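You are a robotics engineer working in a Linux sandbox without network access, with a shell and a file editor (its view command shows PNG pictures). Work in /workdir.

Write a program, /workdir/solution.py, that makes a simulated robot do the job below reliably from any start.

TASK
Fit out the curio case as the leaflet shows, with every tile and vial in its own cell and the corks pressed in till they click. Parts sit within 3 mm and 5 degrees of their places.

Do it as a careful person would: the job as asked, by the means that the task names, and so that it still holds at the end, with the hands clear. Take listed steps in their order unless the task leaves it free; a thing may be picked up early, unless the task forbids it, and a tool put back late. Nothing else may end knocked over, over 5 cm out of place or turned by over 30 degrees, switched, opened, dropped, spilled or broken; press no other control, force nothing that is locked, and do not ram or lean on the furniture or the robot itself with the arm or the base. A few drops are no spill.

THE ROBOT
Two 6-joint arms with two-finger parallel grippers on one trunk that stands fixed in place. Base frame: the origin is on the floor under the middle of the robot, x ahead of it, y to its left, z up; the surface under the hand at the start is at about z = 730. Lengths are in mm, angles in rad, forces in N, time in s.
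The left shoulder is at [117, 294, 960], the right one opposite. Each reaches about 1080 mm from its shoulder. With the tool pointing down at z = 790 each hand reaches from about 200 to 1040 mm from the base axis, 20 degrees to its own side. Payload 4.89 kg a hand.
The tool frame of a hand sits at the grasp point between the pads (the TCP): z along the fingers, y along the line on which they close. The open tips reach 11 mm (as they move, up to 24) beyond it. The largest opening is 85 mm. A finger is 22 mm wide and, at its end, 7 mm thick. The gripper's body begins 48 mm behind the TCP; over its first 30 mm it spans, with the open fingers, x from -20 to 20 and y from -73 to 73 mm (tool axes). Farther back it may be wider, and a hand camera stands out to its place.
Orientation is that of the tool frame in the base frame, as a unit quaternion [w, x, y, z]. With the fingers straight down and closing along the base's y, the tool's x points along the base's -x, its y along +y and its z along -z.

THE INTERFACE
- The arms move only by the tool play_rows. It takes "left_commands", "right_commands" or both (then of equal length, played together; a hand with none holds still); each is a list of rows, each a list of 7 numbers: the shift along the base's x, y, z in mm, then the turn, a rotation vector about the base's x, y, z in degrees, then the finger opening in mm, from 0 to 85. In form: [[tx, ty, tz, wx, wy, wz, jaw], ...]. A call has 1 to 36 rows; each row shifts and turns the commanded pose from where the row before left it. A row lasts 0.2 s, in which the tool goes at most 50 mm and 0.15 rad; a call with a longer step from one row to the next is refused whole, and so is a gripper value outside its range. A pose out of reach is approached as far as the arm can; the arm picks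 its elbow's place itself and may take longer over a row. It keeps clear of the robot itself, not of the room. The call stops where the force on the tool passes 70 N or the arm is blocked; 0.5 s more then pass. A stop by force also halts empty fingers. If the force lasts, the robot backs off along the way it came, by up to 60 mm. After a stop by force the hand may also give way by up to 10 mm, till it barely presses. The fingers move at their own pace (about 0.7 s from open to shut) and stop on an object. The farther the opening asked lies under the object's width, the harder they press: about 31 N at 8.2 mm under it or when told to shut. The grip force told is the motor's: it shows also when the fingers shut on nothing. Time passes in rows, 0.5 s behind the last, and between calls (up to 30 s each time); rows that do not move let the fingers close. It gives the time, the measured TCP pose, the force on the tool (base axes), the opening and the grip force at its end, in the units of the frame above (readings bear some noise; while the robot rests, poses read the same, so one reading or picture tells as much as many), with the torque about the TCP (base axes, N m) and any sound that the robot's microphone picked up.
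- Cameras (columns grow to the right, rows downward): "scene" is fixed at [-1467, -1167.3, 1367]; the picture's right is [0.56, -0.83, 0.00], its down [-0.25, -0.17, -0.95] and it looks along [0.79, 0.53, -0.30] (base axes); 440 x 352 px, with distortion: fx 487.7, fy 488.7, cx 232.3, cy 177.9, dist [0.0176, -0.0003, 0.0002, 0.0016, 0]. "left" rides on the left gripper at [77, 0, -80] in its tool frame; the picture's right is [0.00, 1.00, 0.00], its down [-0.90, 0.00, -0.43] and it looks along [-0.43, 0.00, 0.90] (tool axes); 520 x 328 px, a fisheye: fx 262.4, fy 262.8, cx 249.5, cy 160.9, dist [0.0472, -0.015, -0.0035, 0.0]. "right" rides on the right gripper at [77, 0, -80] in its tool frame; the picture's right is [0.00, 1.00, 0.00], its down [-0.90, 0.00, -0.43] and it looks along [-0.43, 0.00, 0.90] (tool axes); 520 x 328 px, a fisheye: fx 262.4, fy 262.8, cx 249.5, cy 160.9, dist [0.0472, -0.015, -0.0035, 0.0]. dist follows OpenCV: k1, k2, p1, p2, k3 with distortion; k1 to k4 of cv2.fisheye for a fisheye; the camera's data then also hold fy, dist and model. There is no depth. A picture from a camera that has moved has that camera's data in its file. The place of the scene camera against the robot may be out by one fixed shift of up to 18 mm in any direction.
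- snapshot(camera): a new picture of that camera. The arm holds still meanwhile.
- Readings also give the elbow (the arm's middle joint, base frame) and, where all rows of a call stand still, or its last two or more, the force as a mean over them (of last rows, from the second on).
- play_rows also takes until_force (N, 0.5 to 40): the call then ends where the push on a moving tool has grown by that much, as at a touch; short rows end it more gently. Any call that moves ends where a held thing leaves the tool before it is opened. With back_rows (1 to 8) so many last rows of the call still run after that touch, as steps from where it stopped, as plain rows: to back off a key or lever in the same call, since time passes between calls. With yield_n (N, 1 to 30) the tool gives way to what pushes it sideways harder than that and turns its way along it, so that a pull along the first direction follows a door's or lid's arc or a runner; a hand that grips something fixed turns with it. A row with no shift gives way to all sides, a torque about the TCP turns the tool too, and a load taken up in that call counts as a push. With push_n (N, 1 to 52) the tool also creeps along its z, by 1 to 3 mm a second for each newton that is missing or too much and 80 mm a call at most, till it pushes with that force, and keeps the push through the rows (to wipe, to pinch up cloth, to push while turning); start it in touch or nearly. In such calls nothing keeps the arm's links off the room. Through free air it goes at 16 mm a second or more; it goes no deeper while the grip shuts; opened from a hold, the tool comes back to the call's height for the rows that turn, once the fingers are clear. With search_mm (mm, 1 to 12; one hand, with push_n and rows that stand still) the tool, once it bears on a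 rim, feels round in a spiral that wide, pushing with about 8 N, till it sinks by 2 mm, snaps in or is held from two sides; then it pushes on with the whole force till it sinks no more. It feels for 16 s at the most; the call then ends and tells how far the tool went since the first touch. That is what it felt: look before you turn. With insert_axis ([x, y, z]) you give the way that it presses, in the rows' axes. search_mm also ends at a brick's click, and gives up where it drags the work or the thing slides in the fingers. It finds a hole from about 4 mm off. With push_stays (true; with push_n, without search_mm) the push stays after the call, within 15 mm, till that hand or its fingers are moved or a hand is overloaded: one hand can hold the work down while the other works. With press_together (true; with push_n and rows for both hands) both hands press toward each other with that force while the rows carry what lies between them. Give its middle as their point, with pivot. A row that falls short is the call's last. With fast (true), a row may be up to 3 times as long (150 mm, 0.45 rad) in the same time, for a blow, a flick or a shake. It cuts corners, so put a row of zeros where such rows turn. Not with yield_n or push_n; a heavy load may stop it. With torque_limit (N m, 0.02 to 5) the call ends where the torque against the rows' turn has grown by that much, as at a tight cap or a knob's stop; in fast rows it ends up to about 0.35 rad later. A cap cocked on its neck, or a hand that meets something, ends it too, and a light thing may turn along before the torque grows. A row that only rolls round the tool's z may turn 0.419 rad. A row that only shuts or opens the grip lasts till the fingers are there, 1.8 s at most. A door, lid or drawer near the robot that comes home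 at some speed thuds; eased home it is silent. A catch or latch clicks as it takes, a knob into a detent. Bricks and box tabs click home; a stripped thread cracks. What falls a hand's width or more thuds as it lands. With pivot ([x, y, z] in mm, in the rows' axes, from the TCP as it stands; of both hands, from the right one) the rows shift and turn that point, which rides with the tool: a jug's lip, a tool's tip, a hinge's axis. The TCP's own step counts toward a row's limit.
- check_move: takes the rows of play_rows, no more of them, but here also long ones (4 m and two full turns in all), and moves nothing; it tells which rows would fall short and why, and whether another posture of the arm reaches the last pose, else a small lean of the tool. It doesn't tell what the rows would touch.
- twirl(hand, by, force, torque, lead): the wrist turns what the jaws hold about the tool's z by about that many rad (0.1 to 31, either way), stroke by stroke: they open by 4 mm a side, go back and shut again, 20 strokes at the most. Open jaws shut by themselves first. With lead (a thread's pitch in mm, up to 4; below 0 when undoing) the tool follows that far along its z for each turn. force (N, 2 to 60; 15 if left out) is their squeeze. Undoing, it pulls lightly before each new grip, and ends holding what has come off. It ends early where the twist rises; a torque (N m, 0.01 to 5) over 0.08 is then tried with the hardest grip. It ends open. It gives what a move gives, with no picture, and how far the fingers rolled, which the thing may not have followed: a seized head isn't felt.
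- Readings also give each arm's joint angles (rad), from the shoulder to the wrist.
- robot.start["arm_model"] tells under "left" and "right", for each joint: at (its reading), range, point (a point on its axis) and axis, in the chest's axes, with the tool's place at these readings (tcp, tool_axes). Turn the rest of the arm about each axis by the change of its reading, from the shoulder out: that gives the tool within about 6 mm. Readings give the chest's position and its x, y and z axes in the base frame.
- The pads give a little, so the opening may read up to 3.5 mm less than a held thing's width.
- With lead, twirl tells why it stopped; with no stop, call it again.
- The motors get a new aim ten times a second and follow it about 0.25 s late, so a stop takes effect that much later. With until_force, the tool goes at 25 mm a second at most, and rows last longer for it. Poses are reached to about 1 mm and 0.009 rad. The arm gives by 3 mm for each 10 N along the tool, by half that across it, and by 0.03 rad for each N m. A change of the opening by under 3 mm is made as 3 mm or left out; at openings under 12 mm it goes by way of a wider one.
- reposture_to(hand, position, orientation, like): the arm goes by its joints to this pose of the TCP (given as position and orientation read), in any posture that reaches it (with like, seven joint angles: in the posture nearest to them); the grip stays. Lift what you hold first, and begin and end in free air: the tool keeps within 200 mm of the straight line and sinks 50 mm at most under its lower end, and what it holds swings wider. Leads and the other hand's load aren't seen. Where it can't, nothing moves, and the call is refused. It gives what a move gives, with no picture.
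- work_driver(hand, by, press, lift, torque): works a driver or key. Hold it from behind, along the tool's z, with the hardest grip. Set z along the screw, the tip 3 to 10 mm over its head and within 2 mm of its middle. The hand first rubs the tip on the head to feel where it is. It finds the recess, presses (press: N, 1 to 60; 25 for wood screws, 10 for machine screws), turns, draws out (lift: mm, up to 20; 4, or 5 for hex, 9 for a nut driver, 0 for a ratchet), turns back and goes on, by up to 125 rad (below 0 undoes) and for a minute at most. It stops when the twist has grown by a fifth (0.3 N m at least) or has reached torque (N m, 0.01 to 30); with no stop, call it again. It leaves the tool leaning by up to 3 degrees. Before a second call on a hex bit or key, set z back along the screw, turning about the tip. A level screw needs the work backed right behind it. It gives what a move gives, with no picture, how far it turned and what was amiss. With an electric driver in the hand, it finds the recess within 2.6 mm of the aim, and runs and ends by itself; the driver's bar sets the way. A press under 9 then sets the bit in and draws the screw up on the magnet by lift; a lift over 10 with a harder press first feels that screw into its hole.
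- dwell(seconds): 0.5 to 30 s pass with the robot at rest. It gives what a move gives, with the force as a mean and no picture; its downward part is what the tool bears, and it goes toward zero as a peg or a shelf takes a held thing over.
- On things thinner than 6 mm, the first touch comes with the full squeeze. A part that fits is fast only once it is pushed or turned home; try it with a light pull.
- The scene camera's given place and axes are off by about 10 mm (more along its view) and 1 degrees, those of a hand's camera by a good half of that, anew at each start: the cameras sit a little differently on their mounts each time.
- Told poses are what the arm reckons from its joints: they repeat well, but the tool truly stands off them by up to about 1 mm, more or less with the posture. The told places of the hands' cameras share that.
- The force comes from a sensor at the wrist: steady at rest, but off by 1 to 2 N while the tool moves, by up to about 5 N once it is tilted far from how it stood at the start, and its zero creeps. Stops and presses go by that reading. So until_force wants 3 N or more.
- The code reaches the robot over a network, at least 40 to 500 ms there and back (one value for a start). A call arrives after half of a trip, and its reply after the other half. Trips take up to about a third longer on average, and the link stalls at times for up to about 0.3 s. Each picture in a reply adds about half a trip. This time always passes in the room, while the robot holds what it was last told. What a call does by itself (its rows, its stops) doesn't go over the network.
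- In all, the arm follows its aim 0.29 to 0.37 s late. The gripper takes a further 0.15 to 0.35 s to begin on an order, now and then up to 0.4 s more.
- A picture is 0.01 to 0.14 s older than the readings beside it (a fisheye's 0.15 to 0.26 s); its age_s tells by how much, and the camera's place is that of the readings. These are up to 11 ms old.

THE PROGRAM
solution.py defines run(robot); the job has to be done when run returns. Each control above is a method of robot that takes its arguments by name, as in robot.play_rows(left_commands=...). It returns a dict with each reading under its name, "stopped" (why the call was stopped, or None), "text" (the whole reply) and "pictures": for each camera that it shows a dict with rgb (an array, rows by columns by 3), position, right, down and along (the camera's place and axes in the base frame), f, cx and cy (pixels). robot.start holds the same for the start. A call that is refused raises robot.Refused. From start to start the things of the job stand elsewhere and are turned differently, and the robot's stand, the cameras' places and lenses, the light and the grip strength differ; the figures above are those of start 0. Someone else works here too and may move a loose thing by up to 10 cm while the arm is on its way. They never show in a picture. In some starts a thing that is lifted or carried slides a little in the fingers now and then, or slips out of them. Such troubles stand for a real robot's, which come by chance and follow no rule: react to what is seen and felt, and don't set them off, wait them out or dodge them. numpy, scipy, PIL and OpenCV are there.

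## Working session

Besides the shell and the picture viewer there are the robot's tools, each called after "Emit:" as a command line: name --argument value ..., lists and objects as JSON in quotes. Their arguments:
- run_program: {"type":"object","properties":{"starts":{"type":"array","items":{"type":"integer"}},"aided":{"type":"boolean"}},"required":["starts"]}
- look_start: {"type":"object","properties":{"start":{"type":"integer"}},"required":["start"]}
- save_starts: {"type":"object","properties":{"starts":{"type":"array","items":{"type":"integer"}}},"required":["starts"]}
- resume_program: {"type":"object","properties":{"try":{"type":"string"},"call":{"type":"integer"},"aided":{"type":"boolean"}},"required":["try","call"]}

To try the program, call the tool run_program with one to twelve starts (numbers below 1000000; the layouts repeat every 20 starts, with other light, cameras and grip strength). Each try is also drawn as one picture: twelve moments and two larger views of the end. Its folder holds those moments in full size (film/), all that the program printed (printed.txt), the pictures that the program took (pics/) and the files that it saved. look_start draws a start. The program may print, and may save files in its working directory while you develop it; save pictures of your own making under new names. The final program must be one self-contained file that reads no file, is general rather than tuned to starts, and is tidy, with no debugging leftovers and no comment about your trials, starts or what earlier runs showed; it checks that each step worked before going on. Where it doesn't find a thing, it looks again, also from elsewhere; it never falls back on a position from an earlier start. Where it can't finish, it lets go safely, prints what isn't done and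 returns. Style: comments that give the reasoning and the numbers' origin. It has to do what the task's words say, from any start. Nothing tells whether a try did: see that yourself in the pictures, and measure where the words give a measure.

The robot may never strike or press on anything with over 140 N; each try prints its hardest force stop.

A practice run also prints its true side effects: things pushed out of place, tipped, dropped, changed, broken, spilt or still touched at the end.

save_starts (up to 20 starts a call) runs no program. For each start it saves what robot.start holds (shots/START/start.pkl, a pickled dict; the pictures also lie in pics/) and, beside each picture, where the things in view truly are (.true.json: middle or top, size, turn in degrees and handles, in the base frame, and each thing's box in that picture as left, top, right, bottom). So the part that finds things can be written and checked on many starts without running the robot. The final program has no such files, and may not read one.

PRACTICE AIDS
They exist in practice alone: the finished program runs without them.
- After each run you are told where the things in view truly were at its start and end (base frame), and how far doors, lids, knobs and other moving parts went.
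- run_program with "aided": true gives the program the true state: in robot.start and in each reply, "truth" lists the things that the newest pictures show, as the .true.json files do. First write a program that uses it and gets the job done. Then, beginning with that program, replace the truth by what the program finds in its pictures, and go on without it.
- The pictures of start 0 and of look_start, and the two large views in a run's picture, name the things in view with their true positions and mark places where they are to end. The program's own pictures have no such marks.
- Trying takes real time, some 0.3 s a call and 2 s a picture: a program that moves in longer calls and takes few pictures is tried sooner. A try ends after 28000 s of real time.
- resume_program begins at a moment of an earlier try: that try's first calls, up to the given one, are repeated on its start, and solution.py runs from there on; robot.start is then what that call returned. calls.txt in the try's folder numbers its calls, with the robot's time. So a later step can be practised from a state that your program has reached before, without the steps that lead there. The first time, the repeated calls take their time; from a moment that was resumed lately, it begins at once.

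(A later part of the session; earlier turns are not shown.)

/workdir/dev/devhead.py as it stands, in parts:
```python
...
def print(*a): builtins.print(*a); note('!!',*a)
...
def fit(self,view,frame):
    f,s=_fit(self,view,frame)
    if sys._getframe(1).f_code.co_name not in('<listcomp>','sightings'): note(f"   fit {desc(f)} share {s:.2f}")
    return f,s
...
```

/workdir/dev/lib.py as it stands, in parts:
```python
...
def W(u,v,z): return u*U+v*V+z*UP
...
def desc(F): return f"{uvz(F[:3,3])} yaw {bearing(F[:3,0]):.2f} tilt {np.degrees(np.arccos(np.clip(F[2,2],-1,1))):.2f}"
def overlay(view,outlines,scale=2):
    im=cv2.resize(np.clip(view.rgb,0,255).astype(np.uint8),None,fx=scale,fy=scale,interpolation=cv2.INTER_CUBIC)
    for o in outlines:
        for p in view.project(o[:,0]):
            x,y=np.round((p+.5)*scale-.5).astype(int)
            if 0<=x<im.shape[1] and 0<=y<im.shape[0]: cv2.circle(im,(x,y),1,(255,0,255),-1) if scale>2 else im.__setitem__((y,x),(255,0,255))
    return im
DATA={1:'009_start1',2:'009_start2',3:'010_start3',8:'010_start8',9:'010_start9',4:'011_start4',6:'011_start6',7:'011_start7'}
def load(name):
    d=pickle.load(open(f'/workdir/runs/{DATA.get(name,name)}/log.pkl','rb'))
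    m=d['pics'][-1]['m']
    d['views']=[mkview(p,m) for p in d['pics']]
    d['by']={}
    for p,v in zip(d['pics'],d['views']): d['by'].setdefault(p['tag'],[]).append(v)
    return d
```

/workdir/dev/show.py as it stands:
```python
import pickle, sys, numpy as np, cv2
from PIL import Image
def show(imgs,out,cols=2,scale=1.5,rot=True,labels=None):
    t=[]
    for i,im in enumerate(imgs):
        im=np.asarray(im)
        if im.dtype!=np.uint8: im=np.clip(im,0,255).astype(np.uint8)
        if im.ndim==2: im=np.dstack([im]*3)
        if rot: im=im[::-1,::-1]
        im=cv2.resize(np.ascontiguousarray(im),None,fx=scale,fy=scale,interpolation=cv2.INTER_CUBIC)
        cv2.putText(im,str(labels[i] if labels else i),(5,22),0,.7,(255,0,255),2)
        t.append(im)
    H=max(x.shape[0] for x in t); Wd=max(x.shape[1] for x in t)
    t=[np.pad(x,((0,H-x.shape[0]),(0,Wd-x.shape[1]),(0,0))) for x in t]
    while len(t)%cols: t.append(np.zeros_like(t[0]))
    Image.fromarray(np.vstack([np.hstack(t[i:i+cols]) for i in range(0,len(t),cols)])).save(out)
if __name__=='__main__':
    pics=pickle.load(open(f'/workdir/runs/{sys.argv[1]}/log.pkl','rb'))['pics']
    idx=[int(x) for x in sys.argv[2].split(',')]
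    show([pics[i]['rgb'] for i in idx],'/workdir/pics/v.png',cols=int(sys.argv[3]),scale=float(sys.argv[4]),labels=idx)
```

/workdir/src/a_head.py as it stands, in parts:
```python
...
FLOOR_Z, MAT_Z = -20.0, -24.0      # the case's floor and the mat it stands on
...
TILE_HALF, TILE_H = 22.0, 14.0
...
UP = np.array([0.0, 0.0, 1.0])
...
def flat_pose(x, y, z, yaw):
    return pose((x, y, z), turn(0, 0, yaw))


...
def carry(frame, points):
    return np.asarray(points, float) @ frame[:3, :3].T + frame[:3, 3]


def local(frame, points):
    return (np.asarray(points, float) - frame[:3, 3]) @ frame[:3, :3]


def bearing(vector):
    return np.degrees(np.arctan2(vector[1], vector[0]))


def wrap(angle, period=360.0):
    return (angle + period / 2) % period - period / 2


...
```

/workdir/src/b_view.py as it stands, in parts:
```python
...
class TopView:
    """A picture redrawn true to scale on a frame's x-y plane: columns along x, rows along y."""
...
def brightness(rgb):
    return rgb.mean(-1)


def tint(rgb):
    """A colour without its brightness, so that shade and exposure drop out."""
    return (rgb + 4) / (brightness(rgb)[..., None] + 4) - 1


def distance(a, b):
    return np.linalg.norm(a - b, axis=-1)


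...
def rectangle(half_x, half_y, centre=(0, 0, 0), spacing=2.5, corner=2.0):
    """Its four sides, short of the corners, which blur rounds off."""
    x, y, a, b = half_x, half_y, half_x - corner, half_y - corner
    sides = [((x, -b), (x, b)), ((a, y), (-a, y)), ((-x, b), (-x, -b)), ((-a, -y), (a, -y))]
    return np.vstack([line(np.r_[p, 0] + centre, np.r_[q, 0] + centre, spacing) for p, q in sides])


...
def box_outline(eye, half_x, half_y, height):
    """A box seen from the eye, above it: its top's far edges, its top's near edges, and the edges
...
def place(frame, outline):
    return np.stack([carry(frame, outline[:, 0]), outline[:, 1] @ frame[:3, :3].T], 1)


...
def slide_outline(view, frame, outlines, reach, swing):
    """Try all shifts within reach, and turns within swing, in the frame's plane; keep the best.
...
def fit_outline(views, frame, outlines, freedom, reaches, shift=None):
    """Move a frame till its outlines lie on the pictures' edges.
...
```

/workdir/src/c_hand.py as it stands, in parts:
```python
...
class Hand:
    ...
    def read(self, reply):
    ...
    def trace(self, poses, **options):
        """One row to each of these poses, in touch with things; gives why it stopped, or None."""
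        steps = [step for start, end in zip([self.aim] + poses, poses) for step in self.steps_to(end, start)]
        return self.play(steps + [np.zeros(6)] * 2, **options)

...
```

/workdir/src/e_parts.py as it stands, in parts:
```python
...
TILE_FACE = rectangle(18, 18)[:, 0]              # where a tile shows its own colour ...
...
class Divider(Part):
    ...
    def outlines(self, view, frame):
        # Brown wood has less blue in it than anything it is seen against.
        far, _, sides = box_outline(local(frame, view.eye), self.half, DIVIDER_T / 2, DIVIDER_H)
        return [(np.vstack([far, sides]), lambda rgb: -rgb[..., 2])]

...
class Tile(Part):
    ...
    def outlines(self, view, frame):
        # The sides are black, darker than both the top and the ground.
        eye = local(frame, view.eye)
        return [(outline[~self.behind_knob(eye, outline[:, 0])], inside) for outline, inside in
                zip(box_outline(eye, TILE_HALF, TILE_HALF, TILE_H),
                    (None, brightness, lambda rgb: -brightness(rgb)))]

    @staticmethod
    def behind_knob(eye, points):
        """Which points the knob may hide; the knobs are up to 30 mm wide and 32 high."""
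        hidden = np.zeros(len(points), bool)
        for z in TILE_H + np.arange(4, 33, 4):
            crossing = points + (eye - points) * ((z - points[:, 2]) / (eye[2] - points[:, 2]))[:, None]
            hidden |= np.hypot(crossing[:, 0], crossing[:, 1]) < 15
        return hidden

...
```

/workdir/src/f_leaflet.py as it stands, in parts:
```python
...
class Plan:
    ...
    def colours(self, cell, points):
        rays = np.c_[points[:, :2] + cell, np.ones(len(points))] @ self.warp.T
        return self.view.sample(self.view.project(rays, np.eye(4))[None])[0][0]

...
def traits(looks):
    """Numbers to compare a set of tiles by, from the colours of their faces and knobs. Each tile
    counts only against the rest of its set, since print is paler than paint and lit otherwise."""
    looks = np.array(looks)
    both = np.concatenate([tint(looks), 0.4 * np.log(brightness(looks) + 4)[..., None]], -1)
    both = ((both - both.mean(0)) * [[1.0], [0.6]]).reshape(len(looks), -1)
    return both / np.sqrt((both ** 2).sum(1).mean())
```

Emit:
run_program --starts '[1,2,3,4]' --aided true

```text
start 1: the program ran to its end; ended at 414 s after 168 calls; force stops 0; side effects: none; picture: runs/018_start1/film.png
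truly, at the start (base frame, mm): short divider middle [554.0, -521.0, 751.0], turned -135.0 degrees; short divider middle [580.0, -547.0, 751.0], turned -135.0 degrees; short divider middle [606.0, -573.0, 751.0], turned -135.0 degrees; long divider middle [632.0, -599.0, 751.0], turned -135.0 degrees; long divider middle [659.0, -626.0, 751.0], turned -135.0 degrees; cream reel tile middle [940.0, -56.0, 762.0], turned -128.0 degrees; red die tile middle [948.0, -290.0, 758.0], turned -133.0 degrees; black cog tile middle [884.0, -113.0, 758.0], turned -138.0 degrees; blue knob tile middle [1001.0, -116.0, 762.0], turned -130.0 degrees; yellow marble tile middle [827.0, -169.0, 762.0], turned -135.0 degrees; purple thimble tile middle [944.0, -173.0, 760.0], turned -140.0 degrees; green acorn tile middle [1061.0, -176.0, 764.0], turned -132.0 degrees; orange compass tile middle [888.0, -229.0, 757.0], turned -137.0 degrees; teal bead tile middle [1004.0, -233.0, 761.0], turned -129.0 degrees; red pigment vial middle [523.0, -452.0, 767.0], turned -135.0 degrees; blue pigment vial middle [481.0, -495.0, 767.0], turned -135.0 degrees
truly, at the end (base frame, mm): short divider middle [735.0, -403.0, 755.0], turned 135.0 degrees; short divider middle [771.0, -367.0, 755.0], turned 135.0 degrees; short divider middle [806.0, -332.0, 755.0], turned 135.0 degrees; long divider middle [788.0, -385.0, 755.0], turned -135.0 degrees; long divider middle [753.0, -349.0, 755.0], turned -135.0 degrees; cream reel tile middle [940.0, -56.0, 762.0], turned -128.0 degrees; red die tile middle [953.0, -342.0, 758.0], turned -134.0 degrees; black cog tile middle [884.0, -113.0, 758.0], turned -138.0 degrees; blue knob tile middle [1001.0, -116.0, 762.0], turned -130.0 degrees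; yellow marble tile middle [827.0, -169.0, 762.0], turned -135.0 degrees; purple thimble tile middle [944.0, -173.0, 760.0], turned -140.0 degrees; green acorn tile middle [1061.0, -176.0, 764.0], turned -132.0 degrees; orange compass tile middle [887.0, -229.0, 757.0], turned -137.0 degrees; teal bead tile middle [1004.0, -233.0, 761.0], turned -129.0 degrees; red pigment vial middle [523.0, -452.0, 767.0], turned -135.0 degrees; blue pigment vial middle [481.0, -495.0, 767.0], turned -135.0 degrees
Traceback (most recent call last):
  File "solution.py", line 1321, in run
    try: _run(robot)
         ~~~~^^^^^^^
  File "solution.py", line 1270, in run
    Job(robot).work()
    ~~~~~~~~~~~~~~~^^
  File "solution.py", line 1260, in work
    self.put_in(self.to_do[0])
    ~~~~~~~~~~~^^^^^^^^^^^^^^^
  File "solution.py", line 1307, in put_in
    note('==',part.name); return _put(self,part)
                                 ~~~~^^^^^^^^^^^
  File "solution.py", line 1232, in put_in
    self.pick(part)
    ~~~~~~~~~^^^^^^
  File "solution.py", line 1211, in pick
    raise Trouble("the fingers did not shut on it")
<run_path>.Trouble: the fingers did not shut on it

start 2: the program ran to its end; ended at 625 s after 262 calls; force stops 0; side effects: none; picture: runs/018_start2/film.png
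truly, at the start (base frame, mm): short divider middle [554.0, -521.0, 751.0], turned -135.0 degrees; short divider middle [580.0, -547.0, 751.0], turned -135.0 degrees; short divider middle [606.0, -573.0, 751.0], turned -135.0 degrees; long divider middle [632.0, -599.0, 751.0], turned -135.0 degrees; long divider middle [659.0, -626.0, 751.0], turned -135.0 degrees; cream reel tile middle [940.0, -56.0, 762.0], turned -128.0 degrees; red die tile middle [948.0, -290.0, 758.0], turned -133.0 degrees; black cog tile middle [884.0, -113.0, 758.0], turned -138.0 degrees; blue knob tile middle [1001.0, -116.0, 762.0], turned -130.0 degrees; yellow marble tile middle [827.0, -169.0, 762.0], turned -135.0 degrees; purple thimble tile middle [944.0, -173.0, 760.0], turned -140.0 degrees; green acorn tile middle [1061.0, -176.0, 764.0], turned -132.0 degrees; orange compass tile middle [888.0, -229.0, 757.0], turned -137.0 degrees; teal bead tile middle [1004.0, -233.0, 761.0], turned -129.0 degrees; red pigment vial middle [523.0, -452.0, 767.0], turned -135.0 degrees; blue pigment vial middle [481.0, -495.0, 767.0], turned -135.0 degrees
truly, at the end (base frame, mm): short divider middle [771.0, -367.0, 755.0], turned 135.0 degrees; short divider middle [735.0, -402.0, 755.0], turned 135.0 degrees; short divider middle [806.0, -332.0, 755.0], turned 135.0 degrees; long divider middle [788.0, -385.0, 755.0], turned -135.0 degrees; long divider middle [753.0, -349.0, 755.0], turned -135.0 degrees; cream reel tile middle [789.0, -420.0, 766.0], turned -135.0 degrees; red die tile middle [753.0, -456.0, 762.0], turned -135.0 degrees; black cog tile middle [884.0, -113.0, 758.0], turned -138.0 degrees; blue knob tile middle [1001.0, -116.0, 762.0], turned -130.0 degrees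; yellow marble tile middle [753.0, -385.0, 766.0], turned -135.0 degrees; purple thimble tile middle [944.0, -173.0, 760.0], turned -140.0 degrees; green acorn tile middle [1061.0, -176.0, 764.0], turned -132.0 degrees; orange compass tile middle [887.0, -229.0, 757.0], turned -137.0 degrees; teal bead tile middle [1004.0, -233.0, 761.0], turned -129.0 degrees; red pigment vial middle [523.0, -452.0, 767.0], turned -135.0 degrees; blue pigment vial middle [481.0, -495.0, 767.0], turned -135.0 degrees
a short divider: it did not go into its slots
Traceback (most recent call last):
  File "solution.py", line 1321, in run
    try: _run(robot)
         ~~~~^^^^^^^
  File "solution.py", line 1270, in run
    Job(robot).work()
    ~~~~~~~~~~~~~~~^^
  File "solution.py", line 1260, in work
    self.put_in(self.to_do[0])
    ~~~~~~~~~~~^^^^^^^^^^^^^^^
  File "solution.py", line 1307, in put_in
    note('==',part.name); return _put(self,part)
                                 ~~~~^^^^^^^^^^^
  File "solution.py", line 1232, in put_in
    self.pick(part)
    ~~~~~~~~~^^^^^^
  File "solution.py", line 1204, in pick
    raise Trouble("it could not be made out from close by")
<run_path>.Trouble: it could not be made out from close by

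start 3: the program ran to its end; ended at 476 s after 229 calls; force stops 0; side effects: none; picture: runs/018_start3/film.png
truly, at the start (base frame, mm): short divider middle [554.0, -521.0, 751.0], turned -135.0 degrees; short divider middle [580.0, -547.0, 751.0], turned -135.0 degrees; short divider middle [606.0, -573.0, 751.0], turned -135.0 degrees; long divider middle [632.0, -599.0, 751.0], turned -135.0 degrees; long divider middle [659.0, -626.0, 751.0], turned -135.0 degrees; cream reel tile middle [940.0, -56.0, 762.0], turned -128.0 degrees; red die tile middle [948.0, -290.0, 758.0], turned -133.0 degrees; black cog tile middle [884.0, -113.0, 758.0], turned -138.0 degrees; blue knob tile middle [1001.0, -116.0, 762.0], turned -130.0 degrees; yellow marble tile middle [827.0, -169.0, 762.0], turned -135.0 degrees; purple thimble tile middle [944.0, -173.0, 760.0], turned -140.0 degrees; green acorn tile middle [1061.0, -176.0, 764.0], turned -132.0 degrees; orange compass tile middle [888.0, -229.0, 757.0], turned -137.0 degrees; teal bead tile middle [1004.0, -233.0, 761.0], turned -129.0 degrees; red pigment vial middle [523.0, -452.0, 767.0], turned -135.0 degrees; blue pigment vial middle [481.0, -495.0, 767.0], turned -135.0 degrees
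truly, at the end (base frame, mm): short divider middle [735.0, -402.0, 755.0], turned 135.0 degrees; short divider middle [806.0, -332.0, 755.0], turned 135.0 degrees; short divider middle [771.0, -367.0, 755.0], turned 135.0 degrees; long divider middle [789.0, -384.0, 755.0], turned -135.0 degrees; long divider middle [753.0, -349.0, 755.0], turned -135.0 degrees; cream reel tile middle [789.0, -420.0, 766.0], turned -135.0 degrees; red die tile middle [754.0, -455.0, 762.0], turned -135.0 degrees; black cog tile middle [884.0, -113.0, 758.0], turned -138.0 degrees; blue knob tile middle [1001.0, -116.0, 762.0], turned -130.0 degrees; yellow marble tile middle [753.0, -385.0, 766.0], turned -135.0 degrees; purple thimble tile middle [944.0, -173.0, 760.0], turned -140.0 degrees; green acorn tile middle [1061.0, -176.0, 764.0], turned -132.0 degrees; orange compass tile middle [888.0, -229.0, 757.0], turned -137.0 degrees; teal bead tile middle [1004.0, -233.0, 761.0], turned -129.0 degrees; red pigment vial middle [523.0, -452.0, 767.0], turned -135.0 degrees; blue pigment vial middle [481.0, -495.0, 767.0], turned -135.0 degrees
Traceback (most recent call last):
  File "solution.py", line 1321, in run
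    try: _run(robot)
         ~~~~^^^^^^^
  File "solution.py", line 1270, in run
    Job(robot).work()
    ~~~~~~~~~~~~~~~^^
  File "solution.py", line 1260, in work
    self.put_in(self.to_do[0])
    ~~~~~~~~~~~^^^^^^^^^^^^^^^
  File "solution.py", line 1307, in put_in
    note('==',part.name); return _put(self,part)
                                 ~~~~^^^^^^^^^^^
  File "solution.py", line 1232, in put_in
    self.pick(part)
    ~~~~~~~~~^^^^^^
  File "solution.py", line 1204, in pick
    raise Trouble("it could not be made out from close by")
<run_path>.Trouble: it could not be made out from close by

start 4: the program ran to its end; ended at 536 s after 272 calls; force stops 0; side effects: cur knob is still touched; picture: runs/018_start4/film.png
truly, at the start (base frame, mm): short divider middle [554.0, -521.0, 751.0], turned -135.0 degrees; short divider middle [580.0, -547.0, 751.0], turned -135.0 degrees; short divider middle [606.0, -573.0, 751.0], turned -135.0 degrees; long divider middle [632.0, -599.0, 751.0], turned -135.0 degrees; long divider middle [659.0, -626.0, 751.0], turned -135.0 degrees; cream reel tile middle [940.0, -56.0, 762.0], turned -128.0 degrees; red die tile middle [948.0, -290.0, 758.0], turned -133.0 degrees; black cog tile middle [884.0, -113.0, 758.0], turned -138.0 degrees; blue knob tile middle [1001.0, -116.0, 762.0], turned -130.0 degrees; yellow marble tile middle [827.0, -169.0, 762.0], turned -135.0 degrees; purple thimble tile middle [944.0, -173.0, 760.0], turned -140.0 degrees; green acorn tile middle [1061.0, -176.0, 764.0], turned -132.0 degrees; orange compass tile middle [888.0, -229.0, 757.0], turned -137.0 degrees; teal bead tile middle [1004.0, -233.0, 761.0], turned -129.0 degrees; red pigment vial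 middle [523.0, -452.0, 767.0], turned -135.0 degrees; blue pigment vial middle [481.0, -495.0, 767.0], turned -135.0 degrees
truly, at the end (base frame, mm): short divider middle [735.0, -403.0, 755.0], turned 135.0 degrees; short divider middle [771.0, -367.0, 755.0], turned 135.0 degrees; short divider middle [806.0, -332.0, 755.0], turned 135.0 degrees; long divider middle [788.0, -385.0, 755.0], turned -135.0 degrees; long divider middle [753.0, -349.0, 755.0], turned -135.0 degrees; cream reel tile middle [789.0, -421.0, 766.0], turned -135.0 degrees; black cog tile middle [884.0, -113.0, 758.0], turned -138.0 degrees; blue knob tile middle [791.0, -347.0, 798.0], turned -135.0 degrees; yellow marble tile middle [753.0, -385.0, 766.0], turned -135.0 degrees; purple thimble tile middle [944.0, -173.0, 760.0], turned -140.0 degrees; green acorn tile middle [1061.0, -176.0, 764.0], turned -132.0 degrees; orange compass tile middle [887.0, -229.0, 757.0], turned -137.0 degrees; teal bead tile middle [1004.0, -233.0, 761.0], turned -129.0 degrees; red pigment vial middle [523.0, -452.0, 767.0], turned -135.0 degrees; blue pigment vial middle [481.0, -495.0, 767.0], turned -135.0 degrees; yellow pigment vial middle [566.0, -410.0, 767.0], turned -135.0 degrees
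the tile for row 2, column 2: it did not go into its cell
the tile for row 2, column 2: it did not go into its cell
the tile for row 2, column 2: it did not go into its cell
Traceback (most recent call last):
  File "solution.py", line 1321, in run
    try: _run(robot)
         ~~~~^^^^^^^
  File "solution.py", line 1270, in run
    Job(robot).work()
    ~~~~~~~~~~~~~~~^^
  File "solution.py", line 1260, in work
    self.put_in(self.to_do[0])
    ~~~~~~~~~~~^^^^^^^^^^^^^^^
  File "solution.py", line 1307, in put_in
    note('==',part.name); return _put(self,part)
                                 ~~~~^^^^^^^^^^^
  File "solution.py", line 1242, in put_in
    raise Trouble("it would not go in")
<run_path>.Trouble: it would not go in
```

```bash
cd /workdir; sed -i 's/{str(out)\[:90\] if out else ..}/{("HIT" if "as much as was asked" in out else out[:120]) if out else ""}/' dev/devhead.py
cat > dev/tr.sh <<'EOF'
#!/bin/bash
# tr.sh run from-pattern [max lines]
sed -e 's/stopped in row [0-9]* (right hand): the force on the tool changed.*/HIT/' -e 's/  */ /g' -e '/^Traceback/,$d' /workdir/runs/$1/trace.txt | awk -v p="$2" 'index($0,p){f=1} f' | head -${3:-60} | cut -c1-170
EOF
chmod +x dev/tr.sh; for s in 1 2; do echo; dev/tr.sh 018_start$s 'the tile' 70 | grep -v '^ File\|^ ~\|self\.' ; done; dev/tr.sh 018_start4 'row 2, column 2' 16
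```

```text
== the tile for row 1, column 4
 look 31 survey
 look 32 pick
 fit [466.3 874.72 740.59] yaw 46.82 tilt 0.00 share 1.00
 410.9 pick uvz[465.77 874.76 787.5 ] gap 43.9 F[-0.3 0.1 0.1] until=5 
 413.9 pick uvz[465.49 874.62 787.3 ] gap 0.0 F[-0.2 -0. -0.2] 
!! Traceback (most recent call last):
 try: _run(robot)
 Job(robot).work()
 note('==',part.name); return _put(self,part)
 raise Trouble("the fingers did not shut on it")
<run_path>.Trouble: the fingers did not shut on it


== the tile for row 1, column 4
 look 37 survey
 look 38 survey
 look 39 survey
 look 40 survey
 look 41 survey
 look 42 pick
 fit [466.08 874.45 740.22] yaw 47.08 tilt 0.00 share 0.99
 476.6 pick uvz[465.21 874.9 786.9 ] gap 44.1 F[ 0.3 -0.1 -0.3] until=5 
 479.5 pick uvz[465.28 874.97 787.1 ] gap 19.9 F[ 0.1 0.1 -0.4] 
 look 43 carry_over
 488.4 seat_tile uvz[210.01 854.33 815.7 ] gap 19.9 F[ 0.2 0.2 -0.6] 
 491.6 seat_tile uvz[210.15 854.33 790.9 ] gap 19.9 F[ 0.1 0. -0.2] until=4 HIT
 494.3 put_in uvz[210.15 854.33 791. ] gap 28.1 F[ 0. 0.1 -0.6] 
 look 44 put_in
== the tile for row 1, column 3
 look 45 pick
 fit [625.23 704.01 740.22] yaw -37.61 tilt 0.00 share 0.70
 511.9 pick uvz[620.13 704.42 786.2 ] gap 44.1 F[-0.3 1.1 -0.5] until=5 
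 514.9 pick uvz[620.06 704.35 785.8 ] gap 23.8 F[-0.2 1. -0.4] 
 look 46 carry_over
 524.9 seat_tile uvz[255.83 853.48 813.8 ] gap 23.8 F[-0.2 1. -0.5] 
 528.1 seat_tile uvz[255.62 853.55 789.6 ] gap 23.8 F[0.3 1.6 0.7] until=4 HIT
 530.9 put_in uvz[255.69 853.62 789.7 ] gap 32.0 F[ 0.1 1.4 -0.2] 
 look 47 put_in
== the tile for row 2, column 3
 look 48 pick
 fit [465.76 704.11 740.22] yaw -44.93 tilt 0.00 share 0.73
 548.3 pick uvz[465.42 704.28 786.6 ] gap 44.1 F[ 0.1 0.1 -0.6] until=5 
 551.3 pick uvz[465.42 704.28 786.5 ] gap 22.2 F[ 0.2 -0. -0.5] 
 look 49 carry_over
 560.0 seat_tile uvz[260.64 804.26 814.1 ] gap 22.2 F[ 0.2 0.3 -1. ] 
 562.9 seat_tile uvz[260.64 803.84 790.5 ] gap 22.2 F[-0.3 -0. 0. ] until=4 HIT
 565.4 put_in uvz[260.64 803.84 790.6 ] gap 30.8 F[-0.2 0.2 -0.6] 
 look 50 put_in
== the tile for row 2, column 2
 look 51 pick
 fit [620.94 795.3 740.22] yaw -42.49 tilt 0.00 share 0.57
 look 52 survey
 look 53 pick
 fit [620.6 795.93 740.22] yaw -39.59 tilt 0.00 share 0.63
 look 54 survey
 look 55 pick
 fit [620.91 795.72 740.22] yaw -39.11 tilt 0.00 share 0.54
 look 56 survey
 look 57 pick
 fit [621.25 794.88 740.22] yaw -46.79 tilt 0.00 share 0.50
 look 58 survey
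!! Traceback (most recent call last):
 try: _run(robot)
 Job(robot).work()
 note('==',part.name); return _put(self,part)
 raise Trouble("it could not be made out from close by")
<run_path>.Trouble: it could not be made out from close by

== the tile for row 2, column 2
 look 39 pick
 fit [620.05 790.3 740.79] yaw -40.00 tilt 0.00 share 0.60
 445.0 pick uvz[611.08 790.83 785.3 ] gap 44.4 F[2.1 0.1 0. ] until=5 
 447.7 pick uvz[611.01 790.9 785.2 ] gap 26.1 F[ 2. -0. 0.1] 
 look 40 carry_over
 455.8 seat_tile uvz[300.52 804.69 813.2 ] gap 26.1 F[ 2.5 -0.1 -0. ] 
 457.3 seat_tile uvz[300.66 804.97 808.8 ] gap 26.1 F[ 1.6 -0.6 0.8] until=4 HIT
 458.7 seat_tile uvz[301.86 805.61 813. ] gap 26.1 F[ 2.7 -0.1 -0.1] 
 460.1 seat_tile uvz[301.79 805.68 809.4 ] gap 26.1 F[ 2.4 -0.6 0.5] until=4 HIT
 461.4 seat_tile uvz[300.31 802.78 812.9 ] gap 26.1 F[ 2.9 -0.1 -0.4] 
 462.8 seat_tile uvz[300.59 802.78 809. ] gap 26.1 F[ 2.8 -0.1 0.8] until=4 HIT
 464.1 seat_tile uvz[299.04 806.46 813.3 ] gap 26.1 F[ 2.7 -0.5 -0.4] 
 465.6 seat_tile uvz[299.04 806.46 808.8 ] gap 26.1 F[2.1 0.3 0.1] until=4 HIT
 466.9 seat_tile uvz[302.57 803.2 812.9 ] gap 26.1 F[ 2.4 -0.4 -0.5] 
 468.4 seat_tile uvz[302.92 803.27 809.2 ] gap 26.1 F[ 2.3 -0.6 1.5] until=4 HIT
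```

```bash
cd /workdir/dev; cat > t7.py <<'EOF'
from lib import *
# overlay of the part's fit in given looks:  run:idx,idx ...
ims=[];lab=[]
for a in sys.argv[1:]:
    r,idx=a.split(':'); d=load(r)
    for i in map(int,idx.split(',')):
        p=d['pics'][i]; v=d['views'][i]; outs=[]
        if p['tag']=='pick' and p['kind']=='Tile':
            t=Tile('',None); f,s=t.fit(v,p['frame']); outs=[place(f,o) for o,_ in t.outlines(v,f) if len(o)]; print(r,i,desc(p['frame']),'->',desc(f),s)
        ims.append(overlay(v,outs,1)); lab.append(f'{r[-2:]}:{i}')
show(ims,'/workdir/pics/v.png',cols=3,scale=1.2,labels=lab)
EOF
python3 t7.py 018_start2:37,45,46,48,51,53 018_start4:39,40 018_start2:43
```

```text
018_start2 45 [625.4  703.44 740.22] yaw -37.26 tilt 0.00 -> [625.23 704.01 740.22] yaw -37.61 tilt 0.00 0.7023809523809523
018_start2 48 [465.21 704.13 740.22] yaw -45.12 tilt 0.00 -> [465.76 704.11 740.22] yaw -44.93 tilt 0.00 0.7319587628865979
018_start2 51 [625.71 788.89 740.22] yaw -40.11 tilt 0.00 -> [620.94 795.3  740.22] yaw -42.49 tilt 0.00 0.5679012345679012
018_start2 53 [625.09 788.86 740.22] yaw -39.18 tilt 0.00 -> [620.6  795.93 740.22] yaw -39.59 tilt 0.00 0.6341463414634146
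018_start4 39 [625.68 790.63 740.79] yaw -40.72 tilt 0.00 -> [620.05 790.3  740.79] yaw -40.00 tilt 0.00 0.5952380952380952
```

View /workdir/pics/v.png

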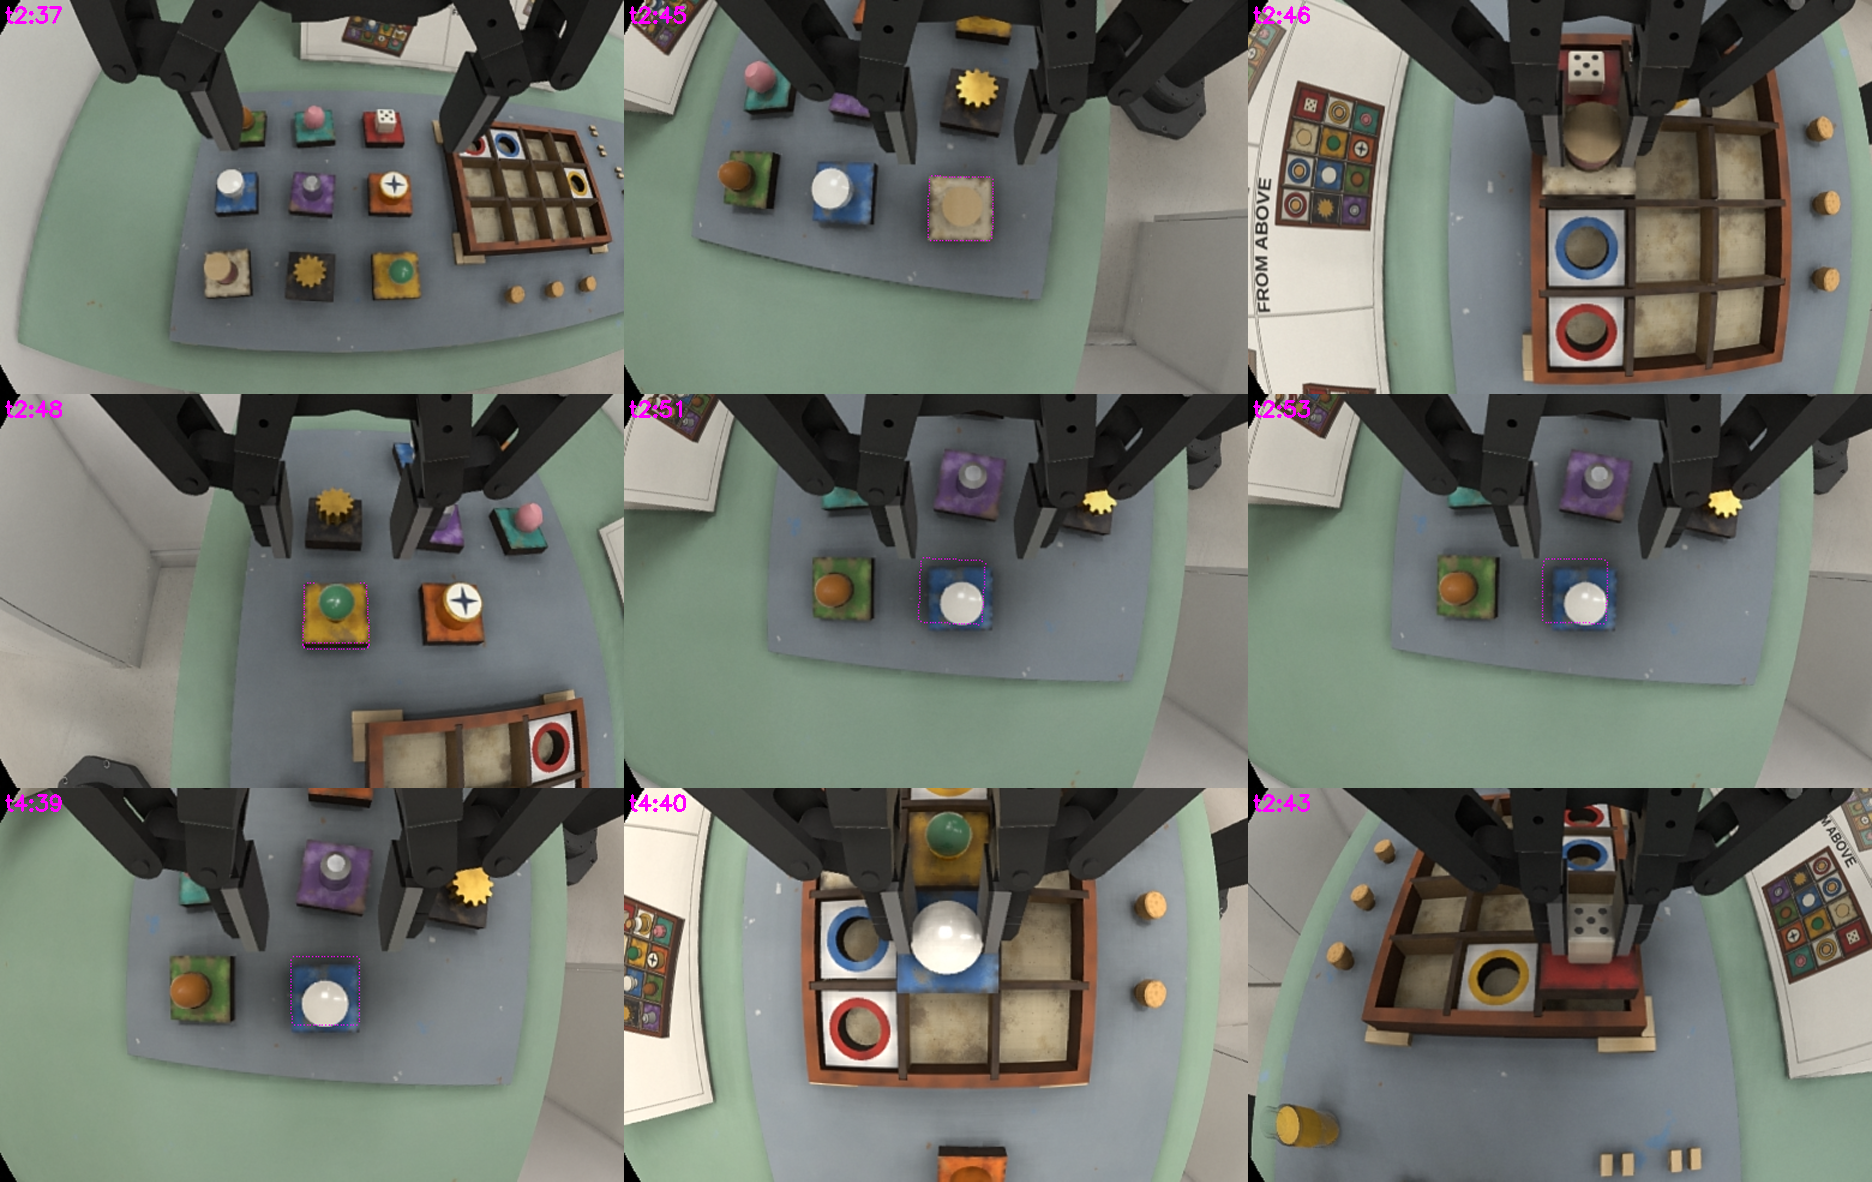

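```bash
cd /workdir/dev; cat > t8.py <<'EOF'
from lib import *
from multiprocessing import Pool
runs=list(DATA.values())+[f'018_start{i}' for i in (1,2,3,4)]
T0=None
for p in load('018_start1')['pics'][:32]:
    for t in p['truth'] or []:
        if 'tile' in t['name']: T0=T0 or {}; T0.setdefault(t['name'],t)
def job(r):
    d=load(r); g=d['case'][2,3]+MAT_Z; rng=np.random.default_rng(0); out=[]
    off=d['case'][:3,3]-W(285.7,804.8,764.5)
    for i,(p,v) in enumerate(zip(d['pics'],d['views'])):
        for n,t in T0.items():
            if p.get('truth') is not None and not any(x['name']==n and distance(np.array(x['middle']),np.array(t['middle']))<2 for x in p['truth']): continue
            F=flat_pose(*(np.array(t['middle'])+off)[:2],g,t['turn'] if 'turn' in t else t['turn_deg'])
            pts=carry(F,rectangle(25,25,(0,0,14))[:,0])
            if len(v.colours(pts))<len(pts) or p['tag'] in('find','look_from_afar'): continue
            e=local(F,v.eye); rng_=np.linalg.norm(e); ang=np.degrees(np.arccos(e[2]/rng_))
            if ang>45 or rng_>420: continue
            f,s=Tile('',None).fit(v,F@flat_pose(*rng.uniform(-3,3,2),0,rng.uniform(-4,4)))
            out.append((r,i,n,rng_,ang,*(f[:2,3]-F[:2,3]),wrap(bearing(f[:3,0])-bearing(F[:3,0]),90),s))
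    return out
if __name__=='__main__':
    print(list(T0.values())[0])
    R=sum(Pool(8).map(job,runs),[])
    for n in T0:
        a=np.array([x[3:] for x in R if x[2]==n]); a[:,2:5]-=np.median(a[:,2:5],0); line=f'{n[:12]:12s}'
        for nm,m in (('near steep',(a[:,0]<260)&(a[:,1]<14)),('near obl',(a[:,0]<260)&(a[:,1]>=14)),('far',a[:,0]>=260)):
            b=a[m]
            if len(b): e=np.hypot(b[:,2],b[:,3]); line+=f' | {nm} n{len(b)} e {np.median(e):.1f}/{e.max():.1f} bad {(e>2).sum()} yaw {np.median(abs(b[:,4])):.1f}/{abs(b[:,4]).max():.1f} sh {np.median(b[:,5]):.2f}/{b[:,5].min():.2f}'
        print(line)
EOF
nproc; python3 t8.py
```

```text
2
{'name': 'cream reel tile', 'centre': [940.0, -56.0, 762.0], 'size': [44.0, 44.0, 42.0], 'yaw': -128.0, 'tilt': 0, 'foot_top_z': [741.0, 783.0]}multiprocessing.pool.RemoteTraceback: 
"""
Traceback (most recent call last):
  File "/workdir/dev/t8.py", line 14, in job
    F=flat_pose(*(np.array(t['middle'])+off)[:2],g,t['turn'] if 'turn' in t else t['turn_deg'])
                           ~^^^^^^^^^^
KeyError: 'middle'
"""

The above exception was the direct cause of the following exception:

Traceback (most recent call last):
  File "/workdir/dev/t8.py", line 24, in <module>
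    R=sum(Pool(8).map(job,runs),[])
          ~~~~~~~~~~~^^^^^^^^^^
KeyError: 'middle'
```

```bash
cd /workdir/dev; sed -i "s/\['middle'\]/['centre']/g; s/t\['turn'\] if 'turn' in t else t\['turn_deg'\]/t['yaw']/; s/Pool(8)/Pool(2)/; /print(list(T0/d" t8.py; export OMP_NUM_THREADS=1; time python3 t8.py; cd ..; python3 - <<'EOF'
def sub(f,a,b):
    s=open(f).read(); assert a in s,(f,a); open(f,'w').write(s.replace(a,b))
sub('src/e_parts.py','''        eye = local(frame, view.eye)
        return [(outline[~self.behind_knob(eye, outline[:, 0])], inside) for outline, inside in
                zip(box_outline(eye, TILE_HALF, TILE_HALF, TILE_H),
                    (None, brightness, lambda rgb: -brightness(rgb)))]
''','''        eye, face = local(frame, view.eye), self.face_colour(view, frame)
        if face is None:
            return []
        return [(outline[~self.behind_knob(eye, outline[:, 0])], inside) for outline, inside in
                zip(box_outline(eye, TILE_HALF, TILE_HALF, TILE_H),
                    (lambda rgb: -100 * distance(shade_free(rgb), shade_free(face)),
                     brightness, lambda rgb: -brightness(rgb)))]

    def face_colour(self, view, frame):
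        face = TILE_FACE + TILE_H * UP
        colours = view.colours(carry(frame, face[~self.behind_knob(local(frame, view.eye), face)]))
        return np.median(colours, axis=0) if len(colours) >= 8 else None
''')
sub('src/b_view.py','''def distance(a, b):''','''def shade_free(rgb):
    """A colour as four numbers, in which shade counts for little."""
    return np.concatenate([tint(rgb), 0.4 * np.log(brightness(rgb) + 4)[..., None]], -1)


def distance(a, b):''')
sub('src/f_leaflet.py','''    looks = np.array(looks)
    both = np.concatenate([tint(looks), 0.4 * np.log(brightness(looks) + 4)[..., None]], -1)
''','''    both = shade_free(np.array(looks))
''')
EOF
cd dev; python3 t8.py
```

```text
cream reel t | near steep n3 e 0.6/0.6 bad 0 yaw 0.1/0.2 sh 0.76/0.70 | near obl n8 e 0.4/1.6 bad 0 yaw 0.2/0.5 sh 0.65/0.56 | far n26 e 0.4/1.1 bad 0 yaw 0.2/2.8 sh 0.86/0.57
red die tile | near obl n11 e 0.4/1.2 bad 0 yaw 0.2/0.4 sh 0.89/0.74 | far n47 e 0.5/1.9 bad 0 yaw 0.3/2.0 sh 0.94/0.74
black cog ti | near obl n7 e 0.3/0.7 bad 0 yaw 0.1/0.5 sh 0.88/0.83 | far n35 e 0.3/1.5 bad 0 yaw 0.2/0.8 sh 0.82/0.66
blue knob ti | near steep n9 e 8.2/8.5 bad 9 yaw 1.6/13.4 sh 0.54/0.39 | near obl n8 e 0.4/0.7 bad 0 yaw 0.2/0.6 sh 0.83/0.71 | far n29 e 0.4/1.2 bad 0 yaw 0.2/1.0 sh 0.96/0.87
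yellow marbl | near steep n2 e 0.6/0.6 bad 0 yaw 0.1/0.2 sh 0.82/0.81 | near obl n3 e 0.3/0.4 bad 0 yaw 0.1/0.2 sh 0.83/0.70 | far n56 e 0.4/2.0 bad 1 yaw 0.3/1.8 sh 0.85/0.60
purple thimb | near obl n13 e 0.4/0.8 bad 0 yaw 0.4/0.9 sh 0.91/0.82 | far n37 e 0.5/2.6 bad 2 yaw 0.6/1.6 sh 0.71/0.60
green acorn  | near steep n7 e 0.5/1.2 bad 0 yaw 0.3/0.4 sh 0.77/0.70 | near obl n8 e 0.4/0.7 bad 0 yaw 0.2/0.5 sh 0.91/0.68 | far n21 e 0.6/1.8 bad 0 yaw 0.2/1.3 sh 0.94/0.68
orange compa | near obl n26 e 0.3/1.5 bad 0 yaw 0.2/0.6 sh 0.89/0.67 | far n47 e 0.4/1.9 bad 0 yaw 0.5/2.1 sh 0.88/0.56
teal bead ti | near obl n3 e 0.6/1.1 bad 0 yaw 0.1/0.3 sh 0.72/0.60 | far n46 e 0.7/3.4 bad 5 yaw 0.4/1.4 sh 0.91/0.62
cream reel t | near steep n3 e 0.4/0.7 bad 0 yaw 0.3/0.3 sh 0.87/0.81 | near obl n8 e 0.5/1.3 bad 0 yaw 0.1/0.4 sh 0.70/0.68 | far n26 e 0.4/0.8 bad 0 yaw 0.2/2.2 sh 0.88/0.75
red die tile | near obl n11 e 0.4/1.3 bad 0 yaw 0.4/0.5 sh 0.77/0.68 | far n47 e 0.4/1.5 bad 0 yaw 0.4/1.3 sh 0.89/0.62
black cog ti | near obl n7 e 0.3/0.6 bad 0 yaw 0.1/0.2 sh 0.87/0.82 | far n35 e 0.3/1.4 bad 0 yaw 0.2/0.6 sh 0.82/0.65
blue knob ti | near steep n9 e 0.3/0.8 bad 0 yaw 0.1/0.7 sh 0.60/0.54 | near obl n8 e 0.3/0.7 bad 0 yaw 0.1/0.8 sh 0.72/0.62 | far n29 e 0.4/1.6 bad 0 yaw 0.2/1.1 sh 0.87/0.77
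yellow marbl | near steep n2 e 0.4/0.4 bad 0 yaw 0.0/0.0 sh 0.95/0.93 | near obl n3 e 0.2/0.4 bad 0 yaw 0.0/0.3 sh 0.96/0.88 | far n56 e 0.3/1.6 bad 0 yaw 0.2/1.5 sh 0.92/0.65
purple thimb | near obl n13 e 0.5/0.8 bad 0 yaw 0.9/1.2 sh 0.78/0.73 | far n37 e 0.5/2.6 bad 1 yaw 0.5/1.7 sh 0.66/0.54
green acorn  | near steep n7 e 0.4/0.9 bad 0 yaw 0.2/0.3 sh 0.94/0.82 | near obl n8 e 0.3/0.7 bad 0 yaw 0.2/0.5 sh 0.97/0.77 | far n21 e 0.4/0.9 bad 0 yaw 0.2/1.2 sh 0.89/0.65
orange compa | near obl n26 e 0.3/1.1 bad 0 yaw 0.1/0.4 sh 0.86/0.68 | far n47 e 0.4/2.0 bad 0 yaw 0.5/2.1 sh 0.85/0.57
teal bead ti | near obl n3 e 0.3/0.7 bad 0 yaw 0.1/2.6 sh 0.56/0.50 | far n46 e 0.5/2.3 bad 2 yaw 0.4/1.2 sh 0.89/0.56
real	0m8.311s
user	0m14.577s
sys	0m1.194s
```

```bash
cd /workdir/dev; export OMP_NUM_THREADS=1; cat > t9.py <<'EOF'
import t8
from t8 import *
def fit(self,view,frame):
    frame = slide_outline(view, frame, self.outlines, 8, self.swing)
    def fine(v,f):
        o=self.outlines(v,f)
        return [(o[0][0],None)]+o[1:] if o else o
    return fit_outline([view], frame, fine, (6, 6, 0, 0, 0, self.swing), (2.5, 1.5))
Tile.fit=fit
exec(open('t8.py').read().split("if __name__=='__main__':")[1].replace('\n    ','\n'))
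EOF
python3 t9.py; python3 - <<'EOF'
from lib import *
d=load('018_start2'); v=d['views'][51]; d4=load('018_start4'); ims=[]
for v,(u,w) in ((v,(625.6,790)),(d['views'][45],(545,875)),(d4['views'][39],(625.6,790)),(d4['views'][39],(545,790))):
    t=TopView(v,flat_pose(*W(u,w,754.5),45),35,35,0.2); ims.append(t.rgb)
show(ims,'/workdir/pics/v.png',cols=4,scale=1)
EOF
```

```text
cream reel t | near steep n3 e 0.6/0.6 bad 0 yaw 0.1/0.2 sh 0.76/0.70 | near obl n8 e 0.5/1.6 bad 0 yaw 0.2/0.5 sh 0.65/0.56 | far n26 e 0.4/1.1 bad 0 yaw 0.2/2.8 sh 0.86/0.57
red die tile | near obl n11 e 0.4/1.1 bad 0 yaw 0.2/0.4 sh 0.89/0.74 | far n47 e 0.5/1.7 bad 0 yaw 0.3/2.0 sh 0.94/0.69
black cog ti | near obl n7 e 0.3/0.7 bad 0 yaw 0.1/0.5 sh 0.88/0.83 | far n35 e 0.3/1.5 bad 0 yaw 0.2/0.8 sh 0.82/0.66
blue knob ti | near steep n9 e 0.4/0.8 bad 0 yaw 0.2/0.8 sh 0.59/0.48 | near obl n8 e 0.4/0.7 bad 0 yaw 0.2/0.6 sh 0.83/0.71 | far n29 e 0.4/1.5 bad 0 yaw 0.2/1.0 sh 0.96/0.87
yellow marbl | near steep n2 e 0.6/0.6 bad 0 yaw 0.1/0.2 sh 0.81/0.81 | near obl n3 e 0.3/0.4 bad 0 yaw 0.1/0.2 sh 0.83/0.70 | far n56 e 0.4/2.0 bad 1 yaw 0.3/1.8 sh 0.85/0.60
purple thimb | near obl n13 e 0.4/0.8 bad 0 yaw 0.5/1.0 sh 0.91/0.83 | far n37 e 0.5/2.6 bad 2 yaw 0.5/1.4 sh 0.71/0.58
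green acorn  | near steep n7 e 0.5/1.2 bad 0 yaw 0.3/0.4 sh 0.79/0.67 | near obl n8 e 0.4/0.7 bad 0 yaw 0.2/0.5 sh 0.91/0.68 | far n21 e 0.6/1.8 bad 0 yaw 0.2/1.3 sh 0.94/0.68
orange compa | near obl n26 e 0.3/1.5 bad 0 yaw 0.2/0.6 sh 0.89/0.67 | far n47 e 0.4/1.9 bad 0 yaw 0.5/2.1 sh 0.88/0.56
teal bead ti | near obl n3 e 0.5/1.0 bad 0 yaw 0.1/0.3 sh 0.71/0.60 | far n46 e 0.7/3.4 bad 5 yaw 0.3/1.2 sh 0.91/0.65
```

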